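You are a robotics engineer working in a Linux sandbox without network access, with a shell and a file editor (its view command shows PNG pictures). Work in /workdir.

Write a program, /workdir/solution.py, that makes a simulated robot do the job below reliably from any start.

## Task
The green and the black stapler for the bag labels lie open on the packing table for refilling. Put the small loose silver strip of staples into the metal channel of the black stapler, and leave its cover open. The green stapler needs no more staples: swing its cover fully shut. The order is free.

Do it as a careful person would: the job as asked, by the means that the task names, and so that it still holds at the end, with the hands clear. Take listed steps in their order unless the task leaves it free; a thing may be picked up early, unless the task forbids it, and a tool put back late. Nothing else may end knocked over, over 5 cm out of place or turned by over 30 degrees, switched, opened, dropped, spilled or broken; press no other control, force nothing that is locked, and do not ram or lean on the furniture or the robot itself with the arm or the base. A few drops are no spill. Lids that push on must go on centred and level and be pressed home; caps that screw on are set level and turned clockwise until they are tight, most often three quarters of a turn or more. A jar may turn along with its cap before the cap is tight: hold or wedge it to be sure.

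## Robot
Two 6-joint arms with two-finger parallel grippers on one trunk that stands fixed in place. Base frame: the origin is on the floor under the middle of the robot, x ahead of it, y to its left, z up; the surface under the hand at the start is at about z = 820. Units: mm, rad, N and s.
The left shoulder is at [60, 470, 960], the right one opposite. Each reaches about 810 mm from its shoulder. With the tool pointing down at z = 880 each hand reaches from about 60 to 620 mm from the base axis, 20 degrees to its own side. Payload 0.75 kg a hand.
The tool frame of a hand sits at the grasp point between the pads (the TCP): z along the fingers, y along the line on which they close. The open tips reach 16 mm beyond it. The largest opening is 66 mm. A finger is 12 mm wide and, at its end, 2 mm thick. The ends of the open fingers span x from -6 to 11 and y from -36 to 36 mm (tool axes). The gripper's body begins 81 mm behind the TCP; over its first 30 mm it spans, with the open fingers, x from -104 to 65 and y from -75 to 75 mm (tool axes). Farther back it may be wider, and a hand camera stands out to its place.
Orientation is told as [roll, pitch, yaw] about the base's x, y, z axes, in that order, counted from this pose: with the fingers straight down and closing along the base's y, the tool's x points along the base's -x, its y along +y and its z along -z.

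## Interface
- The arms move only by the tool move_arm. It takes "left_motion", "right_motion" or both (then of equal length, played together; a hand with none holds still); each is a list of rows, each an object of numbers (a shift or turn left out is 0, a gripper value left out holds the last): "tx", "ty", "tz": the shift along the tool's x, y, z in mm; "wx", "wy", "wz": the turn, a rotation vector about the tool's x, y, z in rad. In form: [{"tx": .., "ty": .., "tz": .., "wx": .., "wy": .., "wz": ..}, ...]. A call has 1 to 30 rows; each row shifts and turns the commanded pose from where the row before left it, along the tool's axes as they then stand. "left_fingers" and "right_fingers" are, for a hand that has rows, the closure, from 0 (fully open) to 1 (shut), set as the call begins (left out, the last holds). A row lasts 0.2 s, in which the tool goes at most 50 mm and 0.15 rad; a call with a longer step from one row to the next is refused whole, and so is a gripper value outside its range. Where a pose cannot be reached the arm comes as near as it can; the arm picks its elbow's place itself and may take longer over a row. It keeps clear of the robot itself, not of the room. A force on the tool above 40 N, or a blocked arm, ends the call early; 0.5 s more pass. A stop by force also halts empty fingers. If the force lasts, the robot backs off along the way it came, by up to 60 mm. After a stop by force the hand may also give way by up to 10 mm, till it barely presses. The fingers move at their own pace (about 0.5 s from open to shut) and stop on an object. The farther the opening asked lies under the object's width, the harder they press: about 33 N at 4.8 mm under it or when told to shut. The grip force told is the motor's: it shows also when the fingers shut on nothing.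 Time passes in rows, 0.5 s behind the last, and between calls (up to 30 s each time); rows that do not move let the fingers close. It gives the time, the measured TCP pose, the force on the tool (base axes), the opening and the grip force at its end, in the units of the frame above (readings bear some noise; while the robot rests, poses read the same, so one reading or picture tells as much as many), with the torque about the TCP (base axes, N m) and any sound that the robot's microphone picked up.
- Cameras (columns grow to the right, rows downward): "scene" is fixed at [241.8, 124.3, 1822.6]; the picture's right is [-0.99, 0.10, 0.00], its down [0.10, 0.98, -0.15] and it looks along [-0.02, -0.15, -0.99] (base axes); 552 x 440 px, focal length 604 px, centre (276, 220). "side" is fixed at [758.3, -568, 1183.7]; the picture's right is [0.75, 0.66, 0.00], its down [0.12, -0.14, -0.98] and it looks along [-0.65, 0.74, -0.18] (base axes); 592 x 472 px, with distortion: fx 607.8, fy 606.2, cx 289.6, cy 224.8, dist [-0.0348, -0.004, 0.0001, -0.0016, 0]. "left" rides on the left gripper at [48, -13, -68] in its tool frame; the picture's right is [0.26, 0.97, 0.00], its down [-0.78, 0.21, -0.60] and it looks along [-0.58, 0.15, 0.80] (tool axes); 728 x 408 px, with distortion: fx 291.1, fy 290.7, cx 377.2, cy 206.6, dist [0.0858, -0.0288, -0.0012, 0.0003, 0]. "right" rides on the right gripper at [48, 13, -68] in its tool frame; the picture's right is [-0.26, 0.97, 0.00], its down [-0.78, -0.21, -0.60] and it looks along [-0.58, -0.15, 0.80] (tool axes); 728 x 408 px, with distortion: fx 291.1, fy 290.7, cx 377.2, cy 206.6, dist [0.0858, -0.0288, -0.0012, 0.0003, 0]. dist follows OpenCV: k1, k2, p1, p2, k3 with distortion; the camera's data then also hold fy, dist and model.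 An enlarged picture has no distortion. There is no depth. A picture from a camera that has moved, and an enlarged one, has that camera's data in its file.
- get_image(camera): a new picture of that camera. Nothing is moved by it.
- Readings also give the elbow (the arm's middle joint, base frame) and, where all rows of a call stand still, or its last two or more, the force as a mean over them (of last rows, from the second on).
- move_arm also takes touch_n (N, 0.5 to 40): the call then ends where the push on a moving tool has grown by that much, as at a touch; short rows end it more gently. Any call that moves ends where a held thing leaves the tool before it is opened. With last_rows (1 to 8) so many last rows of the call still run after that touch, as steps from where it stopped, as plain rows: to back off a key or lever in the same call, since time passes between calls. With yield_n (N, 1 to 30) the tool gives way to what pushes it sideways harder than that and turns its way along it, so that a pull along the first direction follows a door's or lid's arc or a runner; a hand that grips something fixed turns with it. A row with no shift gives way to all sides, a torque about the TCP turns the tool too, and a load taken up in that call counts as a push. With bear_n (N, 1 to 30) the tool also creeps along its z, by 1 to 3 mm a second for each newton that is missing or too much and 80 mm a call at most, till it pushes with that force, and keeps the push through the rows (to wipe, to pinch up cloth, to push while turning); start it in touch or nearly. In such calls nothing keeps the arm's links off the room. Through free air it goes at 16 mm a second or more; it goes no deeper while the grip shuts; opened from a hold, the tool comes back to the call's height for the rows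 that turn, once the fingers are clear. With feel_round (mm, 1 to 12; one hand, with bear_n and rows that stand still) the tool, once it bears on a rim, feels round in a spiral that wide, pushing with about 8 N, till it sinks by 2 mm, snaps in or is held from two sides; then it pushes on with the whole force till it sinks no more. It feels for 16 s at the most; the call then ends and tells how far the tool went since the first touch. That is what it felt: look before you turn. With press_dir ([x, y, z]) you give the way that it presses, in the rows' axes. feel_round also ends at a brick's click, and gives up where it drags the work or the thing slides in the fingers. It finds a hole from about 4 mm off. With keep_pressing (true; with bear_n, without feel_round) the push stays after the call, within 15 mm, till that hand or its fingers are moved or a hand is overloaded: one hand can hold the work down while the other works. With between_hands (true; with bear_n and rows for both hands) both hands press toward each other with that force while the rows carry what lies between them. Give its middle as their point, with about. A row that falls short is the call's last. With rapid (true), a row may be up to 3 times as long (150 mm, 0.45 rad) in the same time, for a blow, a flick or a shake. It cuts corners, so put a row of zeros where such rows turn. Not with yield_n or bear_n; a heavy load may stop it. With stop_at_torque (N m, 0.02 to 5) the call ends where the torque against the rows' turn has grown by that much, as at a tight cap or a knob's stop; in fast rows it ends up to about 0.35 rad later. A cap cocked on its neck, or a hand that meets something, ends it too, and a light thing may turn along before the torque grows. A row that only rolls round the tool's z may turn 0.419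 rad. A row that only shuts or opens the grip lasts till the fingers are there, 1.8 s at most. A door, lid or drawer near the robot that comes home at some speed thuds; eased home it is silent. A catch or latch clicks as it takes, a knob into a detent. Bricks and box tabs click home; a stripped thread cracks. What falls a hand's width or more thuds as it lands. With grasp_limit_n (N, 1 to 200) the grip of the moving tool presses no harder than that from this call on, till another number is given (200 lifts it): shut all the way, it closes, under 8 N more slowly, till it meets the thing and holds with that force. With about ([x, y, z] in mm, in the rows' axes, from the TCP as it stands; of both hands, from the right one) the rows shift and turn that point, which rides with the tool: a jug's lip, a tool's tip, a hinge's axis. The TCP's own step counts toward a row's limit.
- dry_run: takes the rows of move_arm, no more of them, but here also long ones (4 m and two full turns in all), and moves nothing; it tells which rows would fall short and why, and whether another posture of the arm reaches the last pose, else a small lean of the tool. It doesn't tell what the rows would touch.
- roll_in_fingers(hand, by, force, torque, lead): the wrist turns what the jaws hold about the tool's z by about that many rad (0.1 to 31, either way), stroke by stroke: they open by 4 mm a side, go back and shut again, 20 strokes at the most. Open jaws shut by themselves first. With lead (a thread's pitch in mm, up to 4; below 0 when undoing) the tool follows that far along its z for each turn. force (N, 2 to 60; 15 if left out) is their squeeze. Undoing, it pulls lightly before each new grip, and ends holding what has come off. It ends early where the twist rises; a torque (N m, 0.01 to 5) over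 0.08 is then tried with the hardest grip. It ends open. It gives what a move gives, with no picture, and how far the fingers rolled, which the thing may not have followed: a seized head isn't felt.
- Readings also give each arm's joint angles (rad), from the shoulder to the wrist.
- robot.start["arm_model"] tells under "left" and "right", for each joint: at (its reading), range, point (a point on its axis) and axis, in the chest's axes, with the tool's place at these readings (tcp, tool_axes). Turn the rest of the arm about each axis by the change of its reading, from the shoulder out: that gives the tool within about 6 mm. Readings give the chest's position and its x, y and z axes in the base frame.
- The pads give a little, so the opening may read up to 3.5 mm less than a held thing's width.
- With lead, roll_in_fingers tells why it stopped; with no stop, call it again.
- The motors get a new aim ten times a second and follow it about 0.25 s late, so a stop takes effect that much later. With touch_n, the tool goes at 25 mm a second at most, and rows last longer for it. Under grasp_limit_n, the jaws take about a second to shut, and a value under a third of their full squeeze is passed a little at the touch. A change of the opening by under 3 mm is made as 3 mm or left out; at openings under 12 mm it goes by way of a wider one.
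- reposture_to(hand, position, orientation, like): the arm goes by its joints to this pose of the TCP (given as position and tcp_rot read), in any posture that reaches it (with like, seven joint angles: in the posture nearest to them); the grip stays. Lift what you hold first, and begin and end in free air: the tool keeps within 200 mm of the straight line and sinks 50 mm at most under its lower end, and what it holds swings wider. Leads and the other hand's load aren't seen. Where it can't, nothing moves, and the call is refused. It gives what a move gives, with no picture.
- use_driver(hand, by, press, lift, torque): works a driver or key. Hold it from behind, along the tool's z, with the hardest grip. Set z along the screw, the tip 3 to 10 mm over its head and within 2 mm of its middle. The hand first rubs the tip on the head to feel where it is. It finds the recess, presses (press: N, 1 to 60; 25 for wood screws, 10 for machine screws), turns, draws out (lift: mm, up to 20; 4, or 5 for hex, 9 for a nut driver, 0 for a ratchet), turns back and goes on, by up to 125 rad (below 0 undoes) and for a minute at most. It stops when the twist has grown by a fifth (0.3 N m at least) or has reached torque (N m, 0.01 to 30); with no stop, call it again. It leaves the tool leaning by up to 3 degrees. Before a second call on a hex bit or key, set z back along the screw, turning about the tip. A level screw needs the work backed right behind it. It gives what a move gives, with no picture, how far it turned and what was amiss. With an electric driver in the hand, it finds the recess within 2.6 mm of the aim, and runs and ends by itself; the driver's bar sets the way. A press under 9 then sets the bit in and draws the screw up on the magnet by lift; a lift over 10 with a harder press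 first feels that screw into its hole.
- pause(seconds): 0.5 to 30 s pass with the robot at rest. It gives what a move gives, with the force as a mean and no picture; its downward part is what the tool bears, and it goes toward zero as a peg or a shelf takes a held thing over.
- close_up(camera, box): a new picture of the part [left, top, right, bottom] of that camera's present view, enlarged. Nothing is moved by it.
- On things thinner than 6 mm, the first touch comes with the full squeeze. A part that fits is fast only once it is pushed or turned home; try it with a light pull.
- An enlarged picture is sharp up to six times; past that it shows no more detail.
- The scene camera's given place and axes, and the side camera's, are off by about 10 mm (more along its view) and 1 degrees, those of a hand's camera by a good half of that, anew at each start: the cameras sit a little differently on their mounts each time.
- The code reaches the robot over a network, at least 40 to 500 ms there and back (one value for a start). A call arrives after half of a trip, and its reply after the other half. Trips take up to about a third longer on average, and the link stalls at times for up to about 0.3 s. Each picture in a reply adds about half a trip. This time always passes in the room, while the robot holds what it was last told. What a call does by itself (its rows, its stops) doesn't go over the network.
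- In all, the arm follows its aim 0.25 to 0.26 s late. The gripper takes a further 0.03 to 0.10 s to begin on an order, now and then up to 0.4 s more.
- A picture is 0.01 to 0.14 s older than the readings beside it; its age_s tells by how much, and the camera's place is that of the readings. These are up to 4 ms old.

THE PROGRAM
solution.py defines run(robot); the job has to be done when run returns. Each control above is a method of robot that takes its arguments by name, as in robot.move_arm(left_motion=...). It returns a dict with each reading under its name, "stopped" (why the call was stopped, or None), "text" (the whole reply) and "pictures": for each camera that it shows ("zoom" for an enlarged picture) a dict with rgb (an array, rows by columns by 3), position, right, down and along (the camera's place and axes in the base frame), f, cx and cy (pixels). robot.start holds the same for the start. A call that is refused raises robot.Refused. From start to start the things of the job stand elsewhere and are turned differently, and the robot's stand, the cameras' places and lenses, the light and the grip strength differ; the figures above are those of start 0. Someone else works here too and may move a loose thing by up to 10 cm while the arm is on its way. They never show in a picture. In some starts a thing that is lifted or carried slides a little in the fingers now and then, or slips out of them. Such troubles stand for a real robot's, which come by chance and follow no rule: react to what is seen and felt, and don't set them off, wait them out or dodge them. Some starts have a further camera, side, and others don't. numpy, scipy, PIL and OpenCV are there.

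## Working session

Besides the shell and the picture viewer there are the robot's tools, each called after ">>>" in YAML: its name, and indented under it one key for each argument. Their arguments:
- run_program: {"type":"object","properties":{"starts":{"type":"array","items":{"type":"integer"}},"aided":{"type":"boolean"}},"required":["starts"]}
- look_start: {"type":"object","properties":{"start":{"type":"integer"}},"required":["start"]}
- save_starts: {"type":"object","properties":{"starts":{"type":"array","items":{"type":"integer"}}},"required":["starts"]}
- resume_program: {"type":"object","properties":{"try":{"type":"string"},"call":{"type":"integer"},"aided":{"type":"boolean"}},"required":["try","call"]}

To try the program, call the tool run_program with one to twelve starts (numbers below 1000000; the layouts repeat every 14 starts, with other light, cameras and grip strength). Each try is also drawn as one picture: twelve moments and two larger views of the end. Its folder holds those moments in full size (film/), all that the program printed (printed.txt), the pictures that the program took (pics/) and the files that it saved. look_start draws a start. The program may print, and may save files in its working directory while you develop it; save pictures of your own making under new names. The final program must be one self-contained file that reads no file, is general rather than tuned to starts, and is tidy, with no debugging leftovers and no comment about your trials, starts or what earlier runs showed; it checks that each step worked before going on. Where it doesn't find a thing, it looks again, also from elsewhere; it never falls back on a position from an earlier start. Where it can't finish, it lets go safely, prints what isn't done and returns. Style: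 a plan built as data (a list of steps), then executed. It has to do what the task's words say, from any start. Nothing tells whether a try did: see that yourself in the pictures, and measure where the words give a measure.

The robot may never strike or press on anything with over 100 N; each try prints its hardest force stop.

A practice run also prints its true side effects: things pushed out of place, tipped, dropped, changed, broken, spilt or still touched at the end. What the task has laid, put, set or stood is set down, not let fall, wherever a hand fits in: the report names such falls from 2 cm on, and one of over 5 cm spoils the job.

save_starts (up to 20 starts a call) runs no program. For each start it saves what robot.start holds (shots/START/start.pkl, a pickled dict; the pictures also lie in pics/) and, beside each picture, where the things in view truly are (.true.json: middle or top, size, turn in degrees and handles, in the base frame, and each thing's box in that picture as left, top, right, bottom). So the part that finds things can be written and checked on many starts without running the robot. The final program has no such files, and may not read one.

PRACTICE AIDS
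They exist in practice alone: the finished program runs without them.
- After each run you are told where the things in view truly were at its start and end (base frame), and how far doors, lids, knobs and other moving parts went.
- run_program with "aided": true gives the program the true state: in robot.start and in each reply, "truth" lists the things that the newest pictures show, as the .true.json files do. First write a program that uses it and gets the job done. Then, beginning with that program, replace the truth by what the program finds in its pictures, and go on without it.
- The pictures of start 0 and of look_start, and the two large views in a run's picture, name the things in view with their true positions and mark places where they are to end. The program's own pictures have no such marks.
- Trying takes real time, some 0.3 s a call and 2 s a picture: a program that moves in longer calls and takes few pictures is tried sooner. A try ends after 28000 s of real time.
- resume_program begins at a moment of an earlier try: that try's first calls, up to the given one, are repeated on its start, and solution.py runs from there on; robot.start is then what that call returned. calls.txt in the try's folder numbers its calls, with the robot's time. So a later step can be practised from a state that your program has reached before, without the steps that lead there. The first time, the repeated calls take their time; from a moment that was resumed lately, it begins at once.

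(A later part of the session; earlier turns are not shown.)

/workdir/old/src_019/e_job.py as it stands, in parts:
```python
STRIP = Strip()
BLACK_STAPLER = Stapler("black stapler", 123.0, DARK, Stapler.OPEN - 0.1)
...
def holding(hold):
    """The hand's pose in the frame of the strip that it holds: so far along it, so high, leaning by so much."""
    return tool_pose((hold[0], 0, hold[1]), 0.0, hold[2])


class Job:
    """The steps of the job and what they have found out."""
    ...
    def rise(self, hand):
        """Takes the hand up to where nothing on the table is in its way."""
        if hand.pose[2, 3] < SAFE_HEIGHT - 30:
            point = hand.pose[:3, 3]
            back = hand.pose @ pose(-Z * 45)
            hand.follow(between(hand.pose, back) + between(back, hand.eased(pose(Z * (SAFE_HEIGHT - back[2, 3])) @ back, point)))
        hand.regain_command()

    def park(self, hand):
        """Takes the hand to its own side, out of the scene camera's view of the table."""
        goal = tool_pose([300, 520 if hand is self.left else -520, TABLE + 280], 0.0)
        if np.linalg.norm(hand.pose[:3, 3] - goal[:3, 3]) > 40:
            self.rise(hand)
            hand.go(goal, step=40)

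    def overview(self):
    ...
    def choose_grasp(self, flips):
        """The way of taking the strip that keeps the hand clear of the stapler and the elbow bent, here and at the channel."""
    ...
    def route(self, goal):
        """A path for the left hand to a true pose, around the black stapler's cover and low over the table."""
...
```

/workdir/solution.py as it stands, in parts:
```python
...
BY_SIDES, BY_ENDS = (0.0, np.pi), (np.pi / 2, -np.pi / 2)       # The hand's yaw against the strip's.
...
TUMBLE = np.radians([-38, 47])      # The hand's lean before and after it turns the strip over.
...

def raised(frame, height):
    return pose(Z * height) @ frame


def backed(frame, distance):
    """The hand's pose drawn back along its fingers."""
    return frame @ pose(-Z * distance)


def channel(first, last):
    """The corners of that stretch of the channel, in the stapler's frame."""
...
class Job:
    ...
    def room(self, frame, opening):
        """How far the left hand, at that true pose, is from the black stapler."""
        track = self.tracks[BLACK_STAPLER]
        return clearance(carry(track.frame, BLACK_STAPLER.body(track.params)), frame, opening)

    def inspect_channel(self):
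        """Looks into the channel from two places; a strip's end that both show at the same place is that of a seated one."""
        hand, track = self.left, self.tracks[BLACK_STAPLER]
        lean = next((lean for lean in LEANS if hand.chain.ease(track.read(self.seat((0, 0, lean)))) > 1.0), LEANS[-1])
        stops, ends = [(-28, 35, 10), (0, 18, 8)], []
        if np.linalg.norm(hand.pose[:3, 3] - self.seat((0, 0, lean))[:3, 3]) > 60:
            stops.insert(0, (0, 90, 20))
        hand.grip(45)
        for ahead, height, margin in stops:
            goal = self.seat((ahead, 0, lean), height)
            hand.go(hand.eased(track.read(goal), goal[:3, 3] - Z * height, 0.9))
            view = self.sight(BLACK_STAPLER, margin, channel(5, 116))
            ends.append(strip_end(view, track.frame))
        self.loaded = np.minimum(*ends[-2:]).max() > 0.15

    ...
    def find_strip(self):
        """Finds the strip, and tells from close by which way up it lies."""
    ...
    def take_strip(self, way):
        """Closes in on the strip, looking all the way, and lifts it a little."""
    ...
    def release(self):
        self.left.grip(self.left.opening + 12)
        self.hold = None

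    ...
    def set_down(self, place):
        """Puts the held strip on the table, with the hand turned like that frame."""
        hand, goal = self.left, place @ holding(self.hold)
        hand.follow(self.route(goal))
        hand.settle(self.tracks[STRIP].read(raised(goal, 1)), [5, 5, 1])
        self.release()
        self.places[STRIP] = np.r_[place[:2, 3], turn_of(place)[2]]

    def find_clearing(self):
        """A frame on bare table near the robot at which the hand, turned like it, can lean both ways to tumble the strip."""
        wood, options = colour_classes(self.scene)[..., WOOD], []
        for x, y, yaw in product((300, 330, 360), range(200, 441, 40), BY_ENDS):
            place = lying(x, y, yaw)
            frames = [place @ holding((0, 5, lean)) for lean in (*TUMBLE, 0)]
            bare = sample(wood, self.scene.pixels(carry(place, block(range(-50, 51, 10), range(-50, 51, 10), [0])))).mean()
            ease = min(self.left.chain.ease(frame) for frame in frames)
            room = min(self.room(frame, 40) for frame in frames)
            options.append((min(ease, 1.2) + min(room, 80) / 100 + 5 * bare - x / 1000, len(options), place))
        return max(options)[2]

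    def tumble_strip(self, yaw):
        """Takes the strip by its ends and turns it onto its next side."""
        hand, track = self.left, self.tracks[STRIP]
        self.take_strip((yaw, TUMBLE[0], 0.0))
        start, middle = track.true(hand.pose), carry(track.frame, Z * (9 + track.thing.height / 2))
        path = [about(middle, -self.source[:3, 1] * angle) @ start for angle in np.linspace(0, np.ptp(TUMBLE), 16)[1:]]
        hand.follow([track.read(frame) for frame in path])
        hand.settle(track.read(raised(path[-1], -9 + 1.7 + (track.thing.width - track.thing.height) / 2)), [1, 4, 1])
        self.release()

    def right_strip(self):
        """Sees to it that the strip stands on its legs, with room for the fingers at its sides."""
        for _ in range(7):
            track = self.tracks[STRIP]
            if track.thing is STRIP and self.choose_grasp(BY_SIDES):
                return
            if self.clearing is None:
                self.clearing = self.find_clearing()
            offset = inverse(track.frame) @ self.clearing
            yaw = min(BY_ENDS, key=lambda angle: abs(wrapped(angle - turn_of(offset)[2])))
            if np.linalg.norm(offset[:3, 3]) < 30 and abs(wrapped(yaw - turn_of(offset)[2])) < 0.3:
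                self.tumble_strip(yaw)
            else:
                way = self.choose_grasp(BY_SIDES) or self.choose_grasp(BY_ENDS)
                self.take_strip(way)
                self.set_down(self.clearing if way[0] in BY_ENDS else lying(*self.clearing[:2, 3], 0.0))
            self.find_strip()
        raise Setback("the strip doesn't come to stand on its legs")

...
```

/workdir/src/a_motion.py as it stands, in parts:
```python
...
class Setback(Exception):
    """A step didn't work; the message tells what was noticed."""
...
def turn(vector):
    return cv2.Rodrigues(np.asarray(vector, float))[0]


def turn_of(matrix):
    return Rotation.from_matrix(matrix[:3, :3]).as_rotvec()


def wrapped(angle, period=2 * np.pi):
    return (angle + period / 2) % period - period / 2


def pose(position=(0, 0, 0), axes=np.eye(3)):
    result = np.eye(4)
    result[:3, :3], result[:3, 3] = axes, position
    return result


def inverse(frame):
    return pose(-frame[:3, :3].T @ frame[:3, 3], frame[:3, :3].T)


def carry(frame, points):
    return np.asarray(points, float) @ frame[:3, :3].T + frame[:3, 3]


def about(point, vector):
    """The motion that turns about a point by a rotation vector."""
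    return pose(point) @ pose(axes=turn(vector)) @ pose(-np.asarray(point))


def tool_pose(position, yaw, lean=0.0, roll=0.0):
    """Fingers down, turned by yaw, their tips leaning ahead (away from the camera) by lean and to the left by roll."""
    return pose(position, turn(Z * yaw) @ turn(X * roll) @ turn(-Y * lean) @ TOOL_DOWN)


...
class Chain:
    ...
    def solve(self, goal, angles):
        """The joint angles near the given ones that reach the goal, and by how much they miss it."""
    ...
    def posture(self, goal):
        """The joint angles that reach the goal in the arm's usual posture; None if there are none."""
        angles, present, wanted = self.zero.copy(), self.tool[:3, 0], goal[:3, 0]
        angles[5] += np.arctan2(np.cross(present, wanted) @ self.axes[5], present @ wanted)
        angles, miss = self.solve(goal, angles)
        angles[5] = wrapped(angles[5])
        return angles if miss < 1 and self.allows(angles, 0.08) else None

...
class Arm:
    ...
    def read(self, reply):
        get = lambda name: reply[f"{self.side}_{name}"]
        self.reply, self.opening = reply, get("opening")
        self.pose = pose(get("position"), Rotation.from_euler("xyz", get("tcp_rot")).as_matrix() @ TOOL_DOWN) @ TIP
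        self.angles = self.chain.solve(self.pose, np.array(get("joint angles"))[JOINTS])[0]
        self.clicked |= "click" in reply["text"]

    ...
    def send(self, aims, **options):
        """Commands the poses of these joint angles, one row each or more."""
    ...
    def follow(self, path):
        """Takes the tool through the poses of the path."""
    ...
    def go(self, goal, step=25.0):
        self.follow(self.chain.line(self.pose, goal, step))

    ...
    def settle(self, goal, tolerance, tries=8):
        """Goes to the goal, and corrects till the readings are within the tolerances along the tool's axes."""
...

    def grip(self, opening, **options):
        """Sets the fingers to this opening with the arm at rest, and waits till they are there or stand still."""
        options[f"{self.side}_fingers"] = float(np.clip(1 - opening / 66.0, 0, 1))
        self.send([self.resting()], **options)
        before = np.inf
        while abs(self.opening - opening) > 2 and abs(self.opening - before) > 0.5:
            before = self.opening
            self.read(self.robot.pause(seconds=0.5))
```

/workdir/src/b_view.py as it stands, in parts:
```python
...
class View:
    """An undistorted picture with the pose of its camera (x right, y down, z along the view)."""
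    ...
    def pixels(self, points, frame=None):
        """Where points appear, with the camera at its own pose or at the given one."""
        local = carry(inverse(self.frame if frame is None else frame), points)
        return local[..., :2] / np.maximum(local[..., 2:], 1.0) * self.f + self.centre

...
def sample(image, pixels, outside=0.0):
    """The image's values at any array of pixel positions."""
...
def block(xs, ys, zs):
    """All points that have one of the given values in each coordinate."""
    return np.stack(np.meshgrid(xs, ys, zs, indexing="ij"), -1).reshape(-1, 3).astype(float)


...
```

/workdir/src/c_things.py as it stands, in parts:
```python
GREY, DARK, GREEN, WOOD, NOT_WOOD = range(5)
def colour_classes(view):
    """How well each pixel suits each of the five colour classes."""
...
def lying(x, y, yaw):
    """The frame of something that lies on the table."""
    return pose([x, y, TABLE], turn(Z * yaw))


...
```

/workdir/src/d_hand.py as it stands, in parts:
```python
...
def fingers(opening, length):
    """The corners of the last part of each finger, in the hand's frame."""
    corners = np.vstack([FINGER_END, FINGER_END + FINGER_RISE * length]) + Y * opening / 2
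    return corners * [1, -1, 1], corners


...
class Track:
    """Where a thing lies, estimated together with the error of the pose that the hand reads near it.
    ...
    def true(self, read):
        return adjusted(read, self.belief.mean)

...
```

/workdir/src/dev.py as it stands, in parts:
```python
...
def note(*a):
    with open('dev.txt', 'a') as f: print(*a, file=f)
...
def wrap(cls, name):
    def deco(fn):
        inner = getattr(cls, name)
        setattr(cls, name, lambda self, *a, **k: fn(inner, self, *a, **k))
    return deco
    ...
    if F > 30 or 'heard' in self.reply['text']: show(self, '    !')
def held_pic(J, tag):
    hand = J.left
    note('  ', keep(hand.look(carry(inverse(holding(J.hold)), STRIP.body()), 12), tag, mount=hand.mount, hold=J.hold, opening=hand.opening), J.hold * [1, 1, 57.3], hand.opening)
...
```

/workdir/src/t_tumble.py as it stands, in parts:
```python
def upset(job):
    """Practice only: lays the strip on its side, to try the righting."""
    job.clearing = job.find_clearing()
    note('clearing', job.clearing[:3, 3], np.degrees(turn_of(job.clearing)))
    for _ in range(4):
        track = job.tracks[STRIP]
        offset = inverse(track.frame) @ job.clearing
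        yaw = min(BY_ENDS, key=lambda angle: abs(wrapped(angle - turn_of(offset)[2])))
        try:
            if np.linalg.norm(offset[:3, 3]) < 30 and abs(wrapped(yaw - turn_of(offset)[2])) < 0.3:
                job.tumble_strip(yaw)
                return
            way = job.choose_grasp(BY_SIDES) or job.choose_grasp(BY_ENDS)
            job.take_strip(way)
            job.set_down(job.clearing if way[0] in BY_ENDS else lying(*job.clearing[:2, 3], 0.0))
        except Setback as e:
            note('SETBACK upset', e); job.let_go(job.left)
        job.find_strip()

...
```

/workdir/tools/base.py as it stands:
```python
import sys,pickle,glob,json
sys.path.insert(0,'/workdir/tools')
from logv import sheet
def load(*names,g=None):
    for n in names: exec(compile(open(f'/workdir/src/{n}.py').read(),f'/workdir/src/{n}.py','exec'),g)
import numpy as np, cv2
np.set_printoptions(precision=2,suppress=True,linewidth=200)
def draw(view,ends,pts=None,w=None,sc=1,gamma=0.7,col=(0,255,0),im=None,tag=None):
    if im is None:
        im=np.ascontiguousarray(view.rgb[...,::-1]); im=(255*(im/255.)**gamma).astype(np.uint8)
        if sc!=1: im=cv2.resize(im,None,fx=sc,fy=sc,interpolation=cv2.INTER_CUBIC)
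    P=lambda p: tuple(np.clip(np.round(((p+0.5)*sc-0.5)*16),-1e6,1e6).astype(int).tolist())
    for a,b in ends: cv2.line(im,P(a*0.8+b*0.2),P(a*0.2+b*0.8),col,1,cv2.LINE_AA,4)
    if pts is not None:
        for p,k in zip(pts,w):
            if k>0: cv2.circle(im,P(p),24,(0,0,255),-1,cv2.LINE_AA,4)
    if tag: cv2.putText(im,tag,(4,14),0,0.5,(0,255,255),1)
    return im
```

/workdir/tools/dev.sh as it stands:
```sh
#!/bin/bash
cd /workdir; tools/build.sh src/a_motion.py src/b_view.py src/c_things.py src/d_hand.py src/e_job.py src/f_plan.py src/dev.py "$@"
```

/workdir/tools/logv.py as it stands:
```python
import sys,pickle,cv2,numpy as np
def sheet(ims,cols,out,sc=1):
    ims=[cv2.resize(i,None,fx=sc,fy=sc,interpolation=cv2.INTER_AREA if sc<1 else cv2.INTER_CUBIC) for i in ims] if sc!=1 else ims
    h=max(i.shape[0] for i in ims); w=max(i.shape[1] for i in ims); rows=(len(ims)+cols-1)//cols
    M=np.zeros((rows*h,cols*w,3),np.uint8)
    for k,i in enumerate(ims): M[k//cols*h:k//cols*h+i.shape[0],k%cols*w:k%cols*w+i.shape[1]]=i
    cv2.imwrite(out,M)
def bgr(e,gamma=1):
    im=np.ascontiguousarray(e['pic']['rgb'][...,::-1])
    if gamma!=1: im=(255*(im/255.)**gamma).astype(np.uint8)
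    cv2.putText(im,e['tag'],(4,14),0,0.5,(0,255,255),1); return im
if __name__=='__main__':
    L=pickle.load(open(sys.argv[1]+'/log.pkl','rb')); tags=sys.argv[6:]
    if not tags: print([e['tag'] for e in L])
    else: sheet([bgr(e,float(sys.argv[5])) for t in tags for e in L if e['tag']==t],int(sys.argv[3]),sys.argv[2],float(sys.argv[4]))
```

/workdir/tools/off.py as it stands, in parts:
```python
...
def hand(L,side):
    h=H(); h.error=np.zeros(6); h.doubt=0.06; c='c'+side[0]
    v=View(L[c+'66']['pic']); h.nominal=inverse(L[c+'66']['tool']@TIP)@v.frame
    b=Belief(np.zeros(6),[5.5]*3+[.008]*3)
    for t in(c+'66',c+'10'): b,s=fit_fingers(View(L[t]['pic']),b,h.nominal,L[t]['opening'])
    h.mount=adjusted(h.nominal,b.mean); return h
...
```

```bash
cd /workdir && python3 - <<'EOF'
import re
p='src/e_job.py'; s=open(p).read()
a=s.index('    def find_clearing(self):'); b=s.index('    def tumble_strip(self, yaw):')
s=s[:a]+'''    def roomy(self, place, leans):
        """Whether the hand, turned like that frame on the table, can come down on it and lean by these angles."""
        frames = [backed(place @ holding((0, 5, lean)), back) for lean in leans for back in (0, 55)]
        postures = (self.left.chain.posture(frame) for frame in frames)
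        return (all(self.room(frame, 40) > 45 for frame in frames)
                and all(angles is not None and angles[2] > 1.1 and abs(angles[5]) < 2.6 for angles in postures))

    def find_clearing(self):
        """Two frames at a bare spot: how the hand is turned there to tumble the strip, and to hold it by its sides."""
        wood = colour_classes(self.scene)[..., WOOD]

        def bareness(place):
            swept = carry(place, block(range(-130, 186, 15), range(-75, 76, 15), [0]))
            return sample(wood, self.scene.pixels(swept[swept[:, 0] > place[0, 3] - 40]), 0.8).mean()

        places = [lying(*params) for params in product((280, 310, 340), range(160, 401, 30), np.arange(12) * np.pi / 6)]
        for place in sorted(places, key=bareness, reverse=True):
            for crosswise in (place @ pose(axes=turn(Z * yaw)) for yaw in BY_ENDS):
                if self.roomy(crosswise, [0]) and self.roomy(place, [0, *TUMBLE]):
                    return place, crosswise
        raise Setback("there is no room to turn the strip over")

'''+s[b:]
a=s.index('            if self.clearing is None:'); b=s.index('            self.find_strip()\n        raise Setback("the strip doesn')
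s=s[:a]+'''            place, crosswise = self.clearing = self.clearing or self.find_clearing()
            offset = inverse(track.frame) @ place
            yaw = min(BY_ENDS, key=lambda angle: abs(wrapped(angle - turn_of(offset)[2])))
            if np.linalg.norm(offset[:3, 3]) < 30 and abs(wrapped(yaw - turn_of(offset)[2])) < 0.2:
                self.tumble_strip(yaw)
            else:
                way = self.choose_grasp(BY_SIDES) or self.choose_grasp(BY_ENDS)
                self.take_strip(way)
                self.set_down(place if way[0] in BY_ENDS else crosswise)
'''+s[b:]
s=s.replace('''> 60:
            stops.insert(0, (0, 90, 20))''','''> 60:
            self.rise(hand)
            stops.insert(0, (0, 90, 20))''')
open(p,'w').write(s)
p='src/t_tumble.py'; s=open(p).read()
s=s.replace("    note('clearing', job.clearing[:3, 3], np.degrees(turn_of(job.clearing)))\n","    place, crosswise = job.clearing\n    note('clearing', place[:3, 3], np.degrees(turn_of(place)), np.degrees(turn_of(crosswise)))\n")
s=s.replace("@ job.clearing","@ place").replace("job.clearing if way[0] in BY_ENDS else lying(*job.clearing[:2, 3], 0.0)","place if way[0] in BY_ENDS else crosswise")
open(p,'w').write(s)
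EOF
cd tools && cat > clr.py <<'EOF'
from base import *
import time
load('a_motion','b_view','c_things','d_hand','e_job',g=globals())
class R: pass
for n in range(14):
    r=R(); r.start=pickle.load(open(f'/workdir/shots/{n}/start.pkl','rb'))
    J=Job(r); J.scene=View(r.start['pictures']['scene'])
    pv={9:(330,30),1:(330,-20),3:(380,30),11:(380,30),12:(380,30),7:(380,-20),8:(380,-20),10:(380,-20)}.get(n,(330,80))
    J.tracks[BLACK_STAPLER]=Track(J.left,BLACK_STAPLER,[*pv,np.radians(-45),np.radians(137.6),np.radians(14)])
    t=time.time(); a,b=J.find_clearing(); print(n,a[:2,3],np.degrees(turn_of(a))[2].round(),np.degrees(turn_of(b))[2].round(),round(time.time()-t,1))
EOF
python3 clr.py
```

```text
0 [310. 280.] 0.0 90.0 0.4
1 [280. 220.] -150.0 -60.0 0.2
2 [340. 400.] 60.0 -30.0 0.6
3 [310. 250.] 0.0 90.0 0.1
4 [340. 400.] -90.0 -0.0 0.2
5 [280. 310.] 30.0 -60.0 0.6
6 [280. 310.] 30.0 -60.0 1.0
7 [280. 190.] 0.0 90.0 0.1
8 [310. 280.] 0.0 90.0 0.1
9 [280. 250.] 0.0 90.0 0.7
10 [280. 250.] 60.0 -30.0 0.1
11 [310. 250.] 0.0 90.0 0.1
12 [340. 250.] -30.0 60.0 0.2
13 [340. 400.] -90.0 -0.0 1.1
```

```bash
cd /workdir && tools/dev.sh src/t_tumble.py
```

```text
(no output)
```

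>>> run_program:
  starts: [0]

```text
start 0: the program ran to its end; ended at 486 s after 269 calls; force stops 4, the hardest at 40 N; side effects: none; picture: runs/022_start0/film.png
truly, at the start (base frame, mm): staple strip middle [419.0, 202.0, 822.0], turned 165.0 degrees; black stapler staple channel top [382.0, 28.0, 848.0], turned -45.0 degrees; green stapler cover middle [300.0, -120.0, 865.0], turned to 125.0 degrees (shut 4.0, open 125.0); black stapler cover middle [295.0, 115.0, 872.0], turned to 125.0 degrees (shut 4.0, open 125.0); black stapler magazine middle [372.0, 38.0, 845.0], turned to 14.0 degrees (shut 14.0, open 0.0); black stapler middle [369.0, 41.0, 835.0], turned -45.0 degrees; green stapler magazine middle [365.0, -185.0, 843.0], turned to 14.0 degrees (shut 14.0, open 0.0); green stapler middle [362.0, -182.0, 835.0], turned -45.0 degrees; paper label middle [482.0, 48.0, 820.0], its own corners [[470.0, 16.0, 820.0], [500.0, 19.0, 820.0], [494.0, 80.0, 820.0], [464.0, 77.0, 820.0]], 100% lying open; sweet bun middle [514.0, 131.0, 839.0]; sweet bun middle [513.0, 188.0, 838.0]; sweet bun middle [571.0, 129.0, 839.0]; open film bag middle [571.0, 157.0, 835.0]; sweet bun middle [571.0, 187.0, 839.0]; paper label middle [493.0, 305.0, 821.0], its own corners [[492.0, 339.0, 821.0], [465.0, 325.0, 821.0], [494.0, 270.0, 820.0], [521.0, 285.0, 820.0]], 100% lying open; paper label middle [532.0, 262.0, 821.0], its own corners [[498.0, 258.0, 821.0], [514.0, 233.0, 820.0], [566.0, 266.0, 820.0], [550.0, 291.0, 821.0]], 100% lying open
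truly, at the end (base frame, mm): staple strip middle [320.0, 296.0, 825.0], turned -90.0 degrees; black stapler staple channel top [382.0, 28.0, 848.0], turned -45.0 degrees; green stapler cover middle [300.0, -120.0, 865.0], turned to 125.0 degrees (shut 4.0, open 125.0); paper label middle [486.0, 368.0, 820.0], its own corners [[452.0, 365.0, 820.0], [467.0, 339.0, 820.0], [520.0, 370.0, 820.0], [505.0, 396.0, 820.0]], 100% lying open; sweet bun middle [560.0, 542.0, 839.0]; sweet bun middle [553.0, 600.0, 839.0]; paper label middle [490.0, 350.0, 820.0], its own corners [[457.0, 341.0, 820.0], [476.0, 318.0, 820.0], [523.0, 358.0, 820.0], [504.0, 381.0, 821.0]], 100% lying open; paper label middle [482.0, 322.0, 820.0], its own corners [[475.0, 356.0, 821.0], [451.0, 337.0, 820.0], [489.0, 288.0, 820.0], [513.0, 307.0, 820.0]], 100% lying open; paper label middle [498.0, 326.0, 821.0], its own corners [[502.0, 292.0, 821.0], [527.0, 308.0, 821.0], [494.0, 360.0, 821.0], [469.0, 344.0, 821.0]], 100% lying open; paper label middle [518.0, 332.0, 820.0], its own corners [[518.0, 297.0, 820.0], [545.0, 311.0, 820.0], [518.0, 366.0, 821.0], [491.0, 353.0, 821.0]], 100% lying open; paper label middle [493.0, 305.0, 821.0], its own corners [[492.0, 339.0, 821.0], [465.0, 325.0, 821.0], [494.0, 270.0, 820.0], [521.0, 285.0, 820.0]], 100% lying open; foil wrapper middle [418.0, -514.0, 708.0], its own corners [[369.0, -487.0, 700.0], [379.0, -553.0, 700.0], [467.0, -535.0, 701.0], [459.0, -477.0, 700.0]], 90% lying open; paper label middle [508.0, 296.0, 821.0], its own corners [[475.0, 285.0, 821.0], [496.0, 264.0, 820.0], [541.0, 307.0, 820.0], [520.0, 328.0, 821.0]], 100% lying open; sweet bun middle [616.0, 547.0, 839.0]; open film bag middle [614.0, 577.0, 835.0]; sweet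 bun middle [609.0, 605.0, 838.0]
truly, parts that move: green stapler cover turns from 4 (shut) to 125 (open) degrees: 125 at the start, 125 to 125 on the way, 125 at the end; black stapler cover turns from 4 (shut) to 125 (open) degrees: 125 at the start, 125 to 125 on the way, 125 at the end; black stapler magazine turns from 14 (shut) to 0 (open) degrees: 14 at the start, 14 to 14 on the way, 14 at the end; green stapler magazine turns from 14 (shut) to 0 (open) degrees: 14 at the start, 14 to 14 on the way, 14 at the end
right_strip: the left arm was stopped in row 4 (left hand): the force on the tool passed its limit at 40 N (the readings are from after the stop)
right_strip: the left arm was stopped in row 3 (left hand): the force on the tool passed its limit at 40 N (the readings are from after the stop)
right_strip: the left arm was stopped in row 3 (left hand): the force on the tool passed its limit at 40 N (the readings are from after the stop)
False
```

```bash
cd /workdir && grep -v "^  [0-9]*b \|  end " runs/022_start0/dev.txt | cut -c1-210
```

```text
> survey 0.0 0.0
> overview 0.0 0.0
  spot s 0.99 [410. 216.] 
  spot b 1.00 [314. 100.] 
  spot g 1.00 [ 317. -134.] 
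  calibrate True [3.4 1.3 1.3]
  spot b 1.00 [344.  84.] 
> inspect_channel 23.4 8.8
> find_strip 36.2 8.8
  spot s 1.00 [419. 203.] 
  6s ok 1.00 z1.0 tip=[ 45.7  -0.2 179.2] d=[ 0.5 -0.4 -1.9] e=-2.2 [-1.5  4.1  4.6] p=[419. 203.] [-194.3]
  7s ok 1.00/0.92/0.71 z3.7 tip=[ 7.  -3.7 56.5] d=[ 5.5 -2.5  0.7] e=-0.5 [-2.4  2.8  4.5] p=[423. 200.] [-195.6]
clearing [310. 280. 820.] [0. 0. 0.] [ 0.  0. 90.]
  way [180.   0.   0.]
  8s ok 1.00 z3.2 tip=[ 1.2  0.  53.8] d=[0.2 0.  0.4] e=-0.1 [-2.4  2.8  4.6] p=[423. 200.] [-195.5]
  9s ok 1.00 z3.4 tip=[-1.2  0.  22.9] d=[-0.3 -0.   0.3] e=0.2 [-2.3  2.9  4.8] p=[423. 200.] [-195.5]
  10s ok 1.00 z3.6 tip=[-0.6 -0.3  8.8] d=[0.1 0.1 0.2] e=0.4 [-2.3  2.9  4.9] p=[423. 200.] [-195.6]
  11s ok 1.00 z3.9 tip=[ 0.5 -0.8  1.2] d=[ 0.2 -0.3  0. ] e=0.5 [-2.3  2.9  5. ] p=[423. 200.] [-195.5]
   12held [-1.2  2.3 -0.2] 8.4
> set_down 69.9 8.8
   13last [-1.2  2.3 -0.2] 8.4
> find_strip 81.8 8.8
  spot s 1.00 [310. 278.] 
  14s ok 1.00 z1.0 tip=[  1.5  36.4 175.7] d=[ 0.  -2.1 -2.3] e=-2.6 [-1.5  4.8  4.6] p=[308. 278.] [91.5]
  15s ok 1.00/0.88/0.61 z3.7 tip=[ 9.3  1.7 55.5] d=[4.  1.1 1.4] e=0.0 [-1.7  3.3  4.7] p=[311. 277.] [90.4]
> tumble_strip 99.8 8.8
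  way [-90. -38.   0.]
  16s ok 1.00 z3.9 tip=[ -6.3 -33.8  51.5] d=[-6.4  1.1  6.4] e=6.4 [-1.3  2.3  3.8] p=[311. 277.] [90.5]
  17s ok 1.00 z4.5 tip=[ -0.9 -14.2  21.8] d=[-0.8 -0.8  0.1] e=6.5 [-0.9  2.5  3.8] p=[311. 277.] [90.2]
  18s ok 1.00 z5.1 tip=[ 0.1 -5.4 10. ] d=[-0.2 -0.2  0.2] e=6.7 [-0.8  2.5  3.7] p=[311. 277.] [90.]
  19s ok 1.00 z5.5 tip=[ 0.7 -0.3  4. ] d=[ 0.1 -0.   0. ] e=6.7 [-0.9  2.6  3.8] p=[311. 277.] [90.1]
   20held [  0.5   3.5 -38.1] 24.0
    ! t=130.9 p=[315.1 279.8 827.2] F=32 op=24.3 elbow=2.66 lag=[ -8  27   7 -10 -18  20]  
    ! t=132.4 p=[315.1 279.8 827. ] F=35 op=24.3 elbow=2.67 lag=[ -7  35   6  -4 -25  23]  
    ! t=134.0 p=[315.2 279.7 827. ] F=36 op=24.3 elbow=2.67 lag=[ -6  38   0   6 -24  22]  
    STOP t=135.6 p=[315.5 279.4 827.6] F=2 op=24.3 elbow=2.66 lag=[0 0 0 0 0 0] stopped in row 4 (left hand): the force on the tool passed its limit at 40 N (the readings are from after the stop); the commanded
SETBACK tumble_strip the left arm was stopped in row 4 (left hand): the force on the tool passed its limit at 40 N (the readings are from after the stop)
SETBACK upset the left arm was stopped in row 4 (left hand): the force on the tool passed its limit at 40 N (the readings are from after the stop)
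> let_go 135.6 8.8
> set_down 138.3 8.8
   21last [  0.5   3.5 -38.1] 24.3
> find_strip 154.6 8.8
  spot s 1.00 [311. 279.] 
  22s ok 1.00 z1.0 tip=[ -1.8  34.3 173.3] d=[-0.  -2.1 -2.6] e=-2.9 [-1.5  4.8  4.6] p=[308. 279.] [87.1]
  23s ok 1.00/0.88/0.64 z3.6 tip=[ 8.3  1.1 55.6] d=[4.2 0.9 1.5] e=-0.0 [-1.6  3.2  4.8] p=[311. 279.] [85.9]
> tumble_strip 167.3 8.8
  way [-90. -38.   0.]
  24s ok 1.00 z4.0 tip=[ -5.1 -33.1  53.4] d=[-6.1  1.2  5.7] e=5.7 [-1.1  2.3  3.9] p=[312. 279.] [86.1]
  25s ok 1.00 z4.5 tip=[  0.6 -13.4  20.9] d=[-1.1 -0.6  0.6] e=6.3 [-0.8  2.4  3.5] p=[312. 279.] [85.5]
  26s ok 1.00 z5.1 tip=[ 0.7 -4.2  9.5] d=[ 0.3 -0.   0.2] e=6.5 [-0.9  2.3  3.9] p=[312. 279.] [85.7]
  27s ok 1.00 z5.6 tip=[ 0.  -0.3  3.7] d=[-0.2 -0.1 -0. ] e=6.5 [-0.9  2.4  3.8] p=[312. 279.] [85.5]
   28held [  0.3   3.7 -38.1] 24.0
    ! t=199.0 p=[313.3 277.8 827. ] F=30 op=24.3 elbow=2.70 lag=[ -9  32   7  16 -17   5]  stops so far: 1, the hardest at 40 N
    ! t=200.4 p=[313.4 277.8 826.9] F=35 op=24.3 elbow=2.70 lag=[ -8  40   8  18 -22  16]  stops so far: 1, the hardest at 40 N
    ! t=202.1 p=[313.4 277.7 826.8] F=38 op=24.3 elbow=2.70 lag=[ -8  39   8  18 -23  16]  stops so far: 1, the hardest at 40 N
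    ! t=203.7 p=[313.3 277.7 826.8] F=37 op=24.3 elbow=2.70 lag=[ -9  39   9  17 -23  20]  stops so far: 1, the hardest at 40 N
    ! t=205.4 p=[313.4 277.7 826.8] F=38 op=24.3 elbow=2.70 lag=[ -9  39   9  17 -23  18]  stops so far: 1, the hardest at 40 N
    ! t=207.1 p=[313.3 277.7 826.8] F=37 op=24.3 elbow=2.70 lag=[-11  38  10  12 -24  27]  stops so far: 1, the hardest at 40 N
    ! t=208.7 p=[313.5 277.8 826.8] F=40 op=24.3 elbow=2.70 lag=[-10  37   8  17 -26  15]  stops so far: 1, the hardest at 40 N
   29last [  0.3   3.7 -38.1] 24.3
> survey 210.8 8.8
> inspect_channel 210.8 8.8
> find_strip 223.9 8.8
  spot s 0.88 [320. 294.] 
  33s FAIL 0.29 z1.0 tip=[-16.8  46.5 176.5] d=[0. 0. 0.] e=-0.4 [-1.4  4.4  4.8] p=[320. 294.] [90.3]
  spot w 0.99 [318. 294.] 
  34w ok 1.00 z1.0 tip=[ 16.1 -44.7 175.2] d=[-1.2  0.2 -1.3] e=-1.7 [-1.5  4.5  4.8] p=[318. 294.] [-89.5]
  35w ok 0.61/1.00/0.55 z3.6 tip=[-5.  -0.3 58.5] d=[-4.2 -0.1  0.6] e=-0.5 [-1.6  4.3  4.8] p=[318. 293.] [-90.4]
> tumble_strip 240.4 8.8
  way [ 90. -38.   0.]
  36w ok 0.99 z4.2 tip=[ 5.5 34.8 52.6] d=[6.7 0.2 4.7] e=4.3 [-1.   4.4  4. ] p=[318. 294.] [-90.3]
  37w ok 0.99 z4.9 tip=[ 0.1 12.  22.4] d=[ 0.7 -1.2  1.4] e=5.7 [-0.8  3.1  3.6] p=[319. 294.] [-90.8]
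  38w ok 1.00 z5.9 tip=[-0.6  4.9 13.2] d=[-0.1  0.   0.1] e=5.8 [-0.8  3.   3.7] p=[319. 294.] [-90.8]
  39w ok 1.00 z6.0 tip=[-0.6 -0.   6.4] d=[-0.  -0.   0.2] e=6.1 [-0.9  2.9  3.8] p=[319. 294.] [-90.8]
   40held [  0.2   5.9 -37.6] 24.0
    ! t=277.0 p=[321.9 293.9 826.9] F=32 op=24.3 elbow=2.71 lag=[  4  29  -3  15 -16   9]  stops so far: 1, the hardest at 40 N
    ! t=278.4 p=[322.  293.9 826.9] F=37 op=24.3 elbow=2.71 lag=[  3  39  -5  15 -22   7]  stops so far: 1, the hardest at 40 N
    STOP t=280.2 p=[322.3 293.5 827.3] F=1 op=24.3 elbow=2.71 lag=[0 0 0 0 0 0] stopped in row 4 (left hand): the force on the tool passed its limit at 40 N (the readings are from after the stop); the commanded
SETBACK tumble_strip the left arm was stopped in row 4 (left hand): the force on the tool passed its limit at 40 N (the readings are from after the stop)
> let_go 280.2 8.8
> set_down 283.0 8.8
   41last [  0.2   5.9 -37.6] 24.0
> survey 296.9 8.8
> inspect_channel 296.9 8.8
> find_strip 308.1 8.8
  spot s 0.88 [320. 296.] 
  45s FAIL 0.29 z1.0 tip=[  5.1 -38.9 181.9] d=[0. 0. 0.] e=-0.2 [-1.3  4.5  5. ] p=[320. 296.] [-89.4]
  spot w 0.99 [319. 297.] 
  46w ok 1.00 z1.0 tip=[  5.4 -37.1 180.5] d=[-0.7  0.3 -1.4] e=-1.6 [-1.3  4.6  5. ] p=[318. 297.] [-89.1]
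  47w ok 0.60/1.00/0.00 z3.7 tip=[-6.8  1.1 60.8] d=[-5.7 -0.1  0.6] e=-0.3 [-1.4  4.4  4.9] p=[319. 296.] [-89.9]
> tumble_strip 324.3 8.8
  way [ 90. -38.   0.]
  48w ok 0.99 z4.1 tip=[ 5.  34.2 50.5] d=[6.3 0.1 4.6] e=4.3 [-1.   4.5  4.2] p=[319. 296.] [-89.8]
  49w ok 0.99 z4.9 tip=[ 0.3 12.1 22.8] d=[ 0.6 -1.3  1.2] e=5.5 [-0.8  3.1  3.7] p=[320. 296.] [-90.4]
  50w ok 1.00 z5.8 tip=[-0.6  5.8 13.2] d=[-0.  -0.   0.4] e=5.9 [-0.8  2.9  3.8] p=[320. 296.] [-90.4]
  51w ok 1.00 z6.0 tip=[ 0.  -0.2  5.7] d=[0.3 0.  0.2] e=6.1 [-0.8  2.8  3.6] p=[320. 296.] [-90.6]
   52held [  0.2   6.2 -38. ] 24.3
    STOP t=363.2 p=[321.  294.6 827.1] F=2 op=24.3 elbow=2.71 lag=[0 0 0 0 0 0] stopped in row 3 (left hand): the force on the tool passed its limit at 40 N (the readings are from after the stop); the commanded
SETBACK tumble_strip the left arm was stopped in row 3 (left hand): the force on the tool passed its limit at 40 N (the readings are from after the stop)
> let_go 363.2 8.8
> set_down 366.0 8.8
   53last [  0.2   6.2 -38. ] 24.3
> survey 391.8 8.8
> inspect_channel 391.8 8.8
> find_strip 403.0 8.8
  spot s 0.89 [321. 297.] 
  57s FAIL 0.29 z1.0 tip=[ -5.4  39.  182.1] d=[0. 0. 0.] e=-0.1 [-1.4  4.5  5. ] p=[321. 297.] [90.2]
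  spot w 0.99 [319. 297.] 
  58w ok 1.00 z1.0 tip=[ -5.1  36.9 179.9] d=[ 0.5 -0.7 -2.2] e=-2.3 [-1.3  4.6  5. ] p=[318. 297.] [90.3]
  59w ok 0.86/1.00/0.65 z3.6 tip=[ 6.9 -1.1 58.6] d=[5.7 0.8 0.6] e=-0.6 [-1.4  4.4  5. ] p=[319. 296.] [89.3]
> tumble_strip 418.8 8.8
  way [-90. -38.   0.]
  60w ok 1.00 z4.2 tip=[ -5.2 -34.6  52.6] d=[-5.7 -0.2  4.5] e=3.9 [-1.2  4.5  4.3] p=[319. 297.] [89.4]
  61w ok 0.99 z4.9 tip=[  0.1 -11.6  23.3] d=[-1.3  1.1  1.2] e=5.1 [-0.8  3.2  3.5] p=[320. 297.] [88.5]
  62w ok 1.00 z5.9 tip=[ 0.1 -3.8 13.6] d=[0.2 0.3 0.7] e=5.8 [-0.8  2.7  3.7] p=[320. 297.] [88.7]
  63w ok 1.00 z6.0 tip=[0.2 0.6 6.3] d=[-0.1 -0.3  0.2] e=6.0 [-0.8  2.9  3.6] p=[320. 297.] [88.6]
   64held [ -0.5   6.1 -38.3] 24.0
    ! t=452.2 p=[323.3 293.8 826.8] F=32 op=24.0 elbow=2.71 lag=[-10  30   8   1 -16  13]  stops so far: 3, the hardest at 40 N
    STOP t=453.6 p=[323.9 293.3 827.2] F=3 op=24.0 elbow=2.71 lag=[0 0 0 0 0 0] stopped in row 3 (left hand): the force on the tool passed its limit at 40 N (the readings are from after the stop); the commanded
SETBACK tumble_strip the left arm was stopped in row 3 (left hand): the force on the tool passed its limit at 40 N (the readings are from after the stop)
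> let_go 453.6 8.8
> set_down 456.3 8.8
   65last [ -0.5   6.1 -38.3] 24.0
```

```bash
cd /workdir && python3 - <<'EOF'
p='src/a_motion.py'; s=open(p).read()
s=s.replace('''    def grip(self, opening, **options):''','''    def touch_down(self, depth):
        """Lowers the tool in small steps, that deep at most, till it stays behind because something bears it."""
        self.go(raised(self.pose, -3))
        heights = [self.pose[2, 3]]
        for lowered in np.arange(1.5, depth, 1.5):
            self.send([self.chain.solve(raised(self.command, -1.5), self.aim)[0]] * 2)
            heights.append(self.pose[2, 3])
            sunk = heights[0] - heights[-1]
            if lowered - sunk > 7 or (sunk > 2 and np.ptp(heights[-3:]) < 0.8):
                return
        raise Setback(f"the {self.side} hand doesn't meet the table")

    def grip(self, opening, **options):''')
s=s.replace('''def tool_pose(position''','''def raised(frame, height):
    return pose(Z * height) @ frame


def backed(frame, distance):
    """The hand's pose drawn back along its fingers."""
    return frame @ pose(-Z * distance)


def tool_pose(position''')
open(p,'w').write(s)
p='src/e_job.py'; s=open(p).read()
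s=s.replace('''def raised(frame, height):
    return pose(Z * height) @ frame


def backed(frame, distance):
    """The hand's pose drawn back along its fingers."""
    return frame @ pose(-Z * distance)


''','')
s=s.replace('''        hand, goal = self.left, place @ holding(self.hold)
        hand.follow(self.route(goal))
        hand.settle(self.tracks[STRIP].read(raised(goal, 1)), [5, 5, 1])
        self.release()
''','''        hand, goal = self.left, place @ holding(self.hold)
        hand.follow(self.route(goal) + [self.tracks[STRIP].read(raised(goal, 10))])
        hand.touch_down(25)
        self.release()
''')
a=s.index('        start, middle = track.true(hand.pose), carry(track.frame, Z * (9'); b=s.index('    def right_strip(self):')
s=s[:a]+'''        start, axis = track.true(hand.pose), -self.source[:3, 1] * np.ptp(TUMBLE)
        hand.follow([track.read(raised(about(start[:3, 3], axis * share) @ start, 9 * share)) for share in np.arange(1, 17) / 16])
        hand.touch_down(35)
        self.release()

'''+s[b:]
open(p,'w').write(s)
p='src/dev.py'; s=open(p).read()
s=s.replace("def held_pic(","""@wrap(Arm, 'touch_down')
def _(inner, self, depth):
    zs = []; send = self.send
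    def spy(*a, **k):
        send(*a, **k); zs.append((round(self.pose[2, 3], 1), round(self.reply[self.side + '_contact_force'][2])))
    self.send = spy; z0 = self.pose[2, 3]
    try: inner(self, depth)
    finally:
        del self.send; note('  touch', round(z0, 1), ' '.join(f'{z}/{f}' for z, f in zs))
def held_pic(""")
open(p,'w').write(s)
EOF
tools/dev.sh src/t_tumble.py
```

```text
(no output)
```

>>> run_program:
  starts: [0]

```text
start 0: the program ran to its end; ended at 442 s after 252 calls; force stops 0; side effects: none; picture: runs/023_start0/film.png
truly, at the start (base frame, mm): staple strip middle [419.0, 202.0, 822.0], turned 165.0 degrees; black stapler staple channel top [382.0, 28.0, 848.0], turned -45.0 degrees; green stapler cover middle [300.0, -120.0, 865.0], turned to 125.0 degrees (shut 4.0, open 125.0); black stapler cover middle [295.0, 115.0, 872.0], turned to 125.0 degrees (shut 4.0, open 125.0); black stapler magazine middle [372.0, 38.0, 845.0], turned to 14.0 degrees (shut 14.0, open 0.0); black stapler middle [369.0, 41.0, 835.0], turned -45.0 degrees; green stapler magazine middle [365.0, -185.0, 843.0], turned to 14.0 degrees (shut 14.0, open 0.0); green stapler middle [362.0, -182.0, 835.0], turned -45.0 degrees; paper label middle [482.0, 48.0, 820.0], its own corners [[470.0, 16.0, 820.0], [500.0, 19.0, 820.0], [494.0, 80.0, 820.0], [464.0, 77.0, 820.0]], 100% lying open; sweet bun middle [514.0, 131.0, 839.0]; sweet bun middle [513.0, 188.0, 838.0]; sweet bun middle [571.0, 129.0, 839.0]; open film bag middle [571.0, 157.0, 835.0]; sweet bun middle [571.0, 187.0, 839.0]; paper label middle [493.0, 305.0, 821.0], its own corners [[492.0, 339.0, 821.0], [465.0, 325.0, 821.0], [494.0, 270.0, 820.0], [521.0, 285.0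, 820.0]], 100% lying open; paper label middle [532.0, 262.0, 821.0], its own corners [[498.0, 258.0, 821.0], [514.0, 233.0, 820.0], [566.0, 266.0, 820.0], [550.0, 291.0, 821.0]], 100% lying open
truly, at the end (base frame, mm): staple strip middle [376.0, 33.0, 848.0], turned 136.0 degrees; black stapler staple channel top [382.0, 27.0, 848.0], turned -45.0 degrees; green stapler cover middle [300.0, -120.0, 865.0], turned to 125.0 degrees (shut 4.0, open 125.0); paper label middle [486.0, 368.0, 820.0], its own corners [[452.0, 365.0, 820.0], [467.0, 339.0, 820.0], [520.0, 370.0, 820.0], [505.0, 396.0, 820.0]], 100% lying open; paper label middle [490.0, 350.0, 820.0], its own corners [[457.0, 341.0, 820.0], [476.0, 318.0, 820.0], [523.0, 358.0, 820.0], [504.0, 381.0, 821.0]], 100% lying open; paper label middle [482.0, 322.0, 820.0], its own corners [[475.0, 356.0, 821.0], [451.0, 337.0, 820.0], [489.0, 288.0, 820.0], [513.0, 307.0, 820.0]], 100% lying open; paper label middle [498.0, 326.0, 821.0], its own corners [[502.0, 292.0, 821.0], [527.0, 308.0, 821.0], [494.0, 360.0, 821.0], [469.0, 344.0, 821.0]], 100% lying open; paper label middle [518.0, 332.0, 820.0], its own corners [[518.0, 297.0, 820.0], [545.0, 311.0, 820.0], [518.0, 366.0, 821.0], [491.0, 353.0, 821.0]], 100% lying open; paper label middle [493.0, 305.0, 821.0], its own corners [[492.0, 339.0, 821.0], [465.0, 325.0, 821.0], [494.0, 270.0, 820.0], [521.0, 285.0, 820.0]], 100% lying open; foil wrapper middle [418.0, -514.0, 708.0], its own corners [[369.0, -487.0, 700.0], [379.0, -553.0, 700.0], [467.0, -535.0, 701.0], [459.0, -477.0, 700.0]], 90% lying open; paper label middle [508.0, 296.0, 821.0], its own corners [[475.0, 285.0, 821.0], [496.0, 264.0, 820.0], [541.0, 307.0, 820.0], [520.0, 328.0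, 821.0]], 100% lying open; open film bag middle [614.0, 577.0, 835.0]; green stapler magazine middle [365.0, -185.0, 843.0], turned to 14.0 degrees (shut 14.0, open 0.0); labelled bun bag middle [588.0, -322.0, 856.0], turned -120.0 degrees; paper label middle [526.0, 278.0, 821.0], its own corners [[493.0, 269.0, 821.0], [512.0, 246.0, 820.0], [559.0, 286.0, 820.0], [540.0, 309.0, 821.0]], 100% lying open; open film bag middle [527.0, 777.0, 835.0]
truly, parts that move: green stapler cover turns from 4 (shut) to 125 (open) degrees: 125 at the start, 125 to 125 on the way, 125 at the end; black stapler cover turns from 4 (shut) to 125 (open) degrees: 125 at the start, 125 to 125 on the way, 125 at the end; black stapler magazine turns from 14 (shut) to 0 (open) degrees: 14 at the start, 13.5 to 14 on the way, 14 at the end; green stapler magazine turns from 14 (shut) to 0 (open) degrees: 14 at the start, 14 to 14 on the way, 14 at the end
right_strip: the hand can't get at the strip
right_strip: the hand can't get at the strip
False
```

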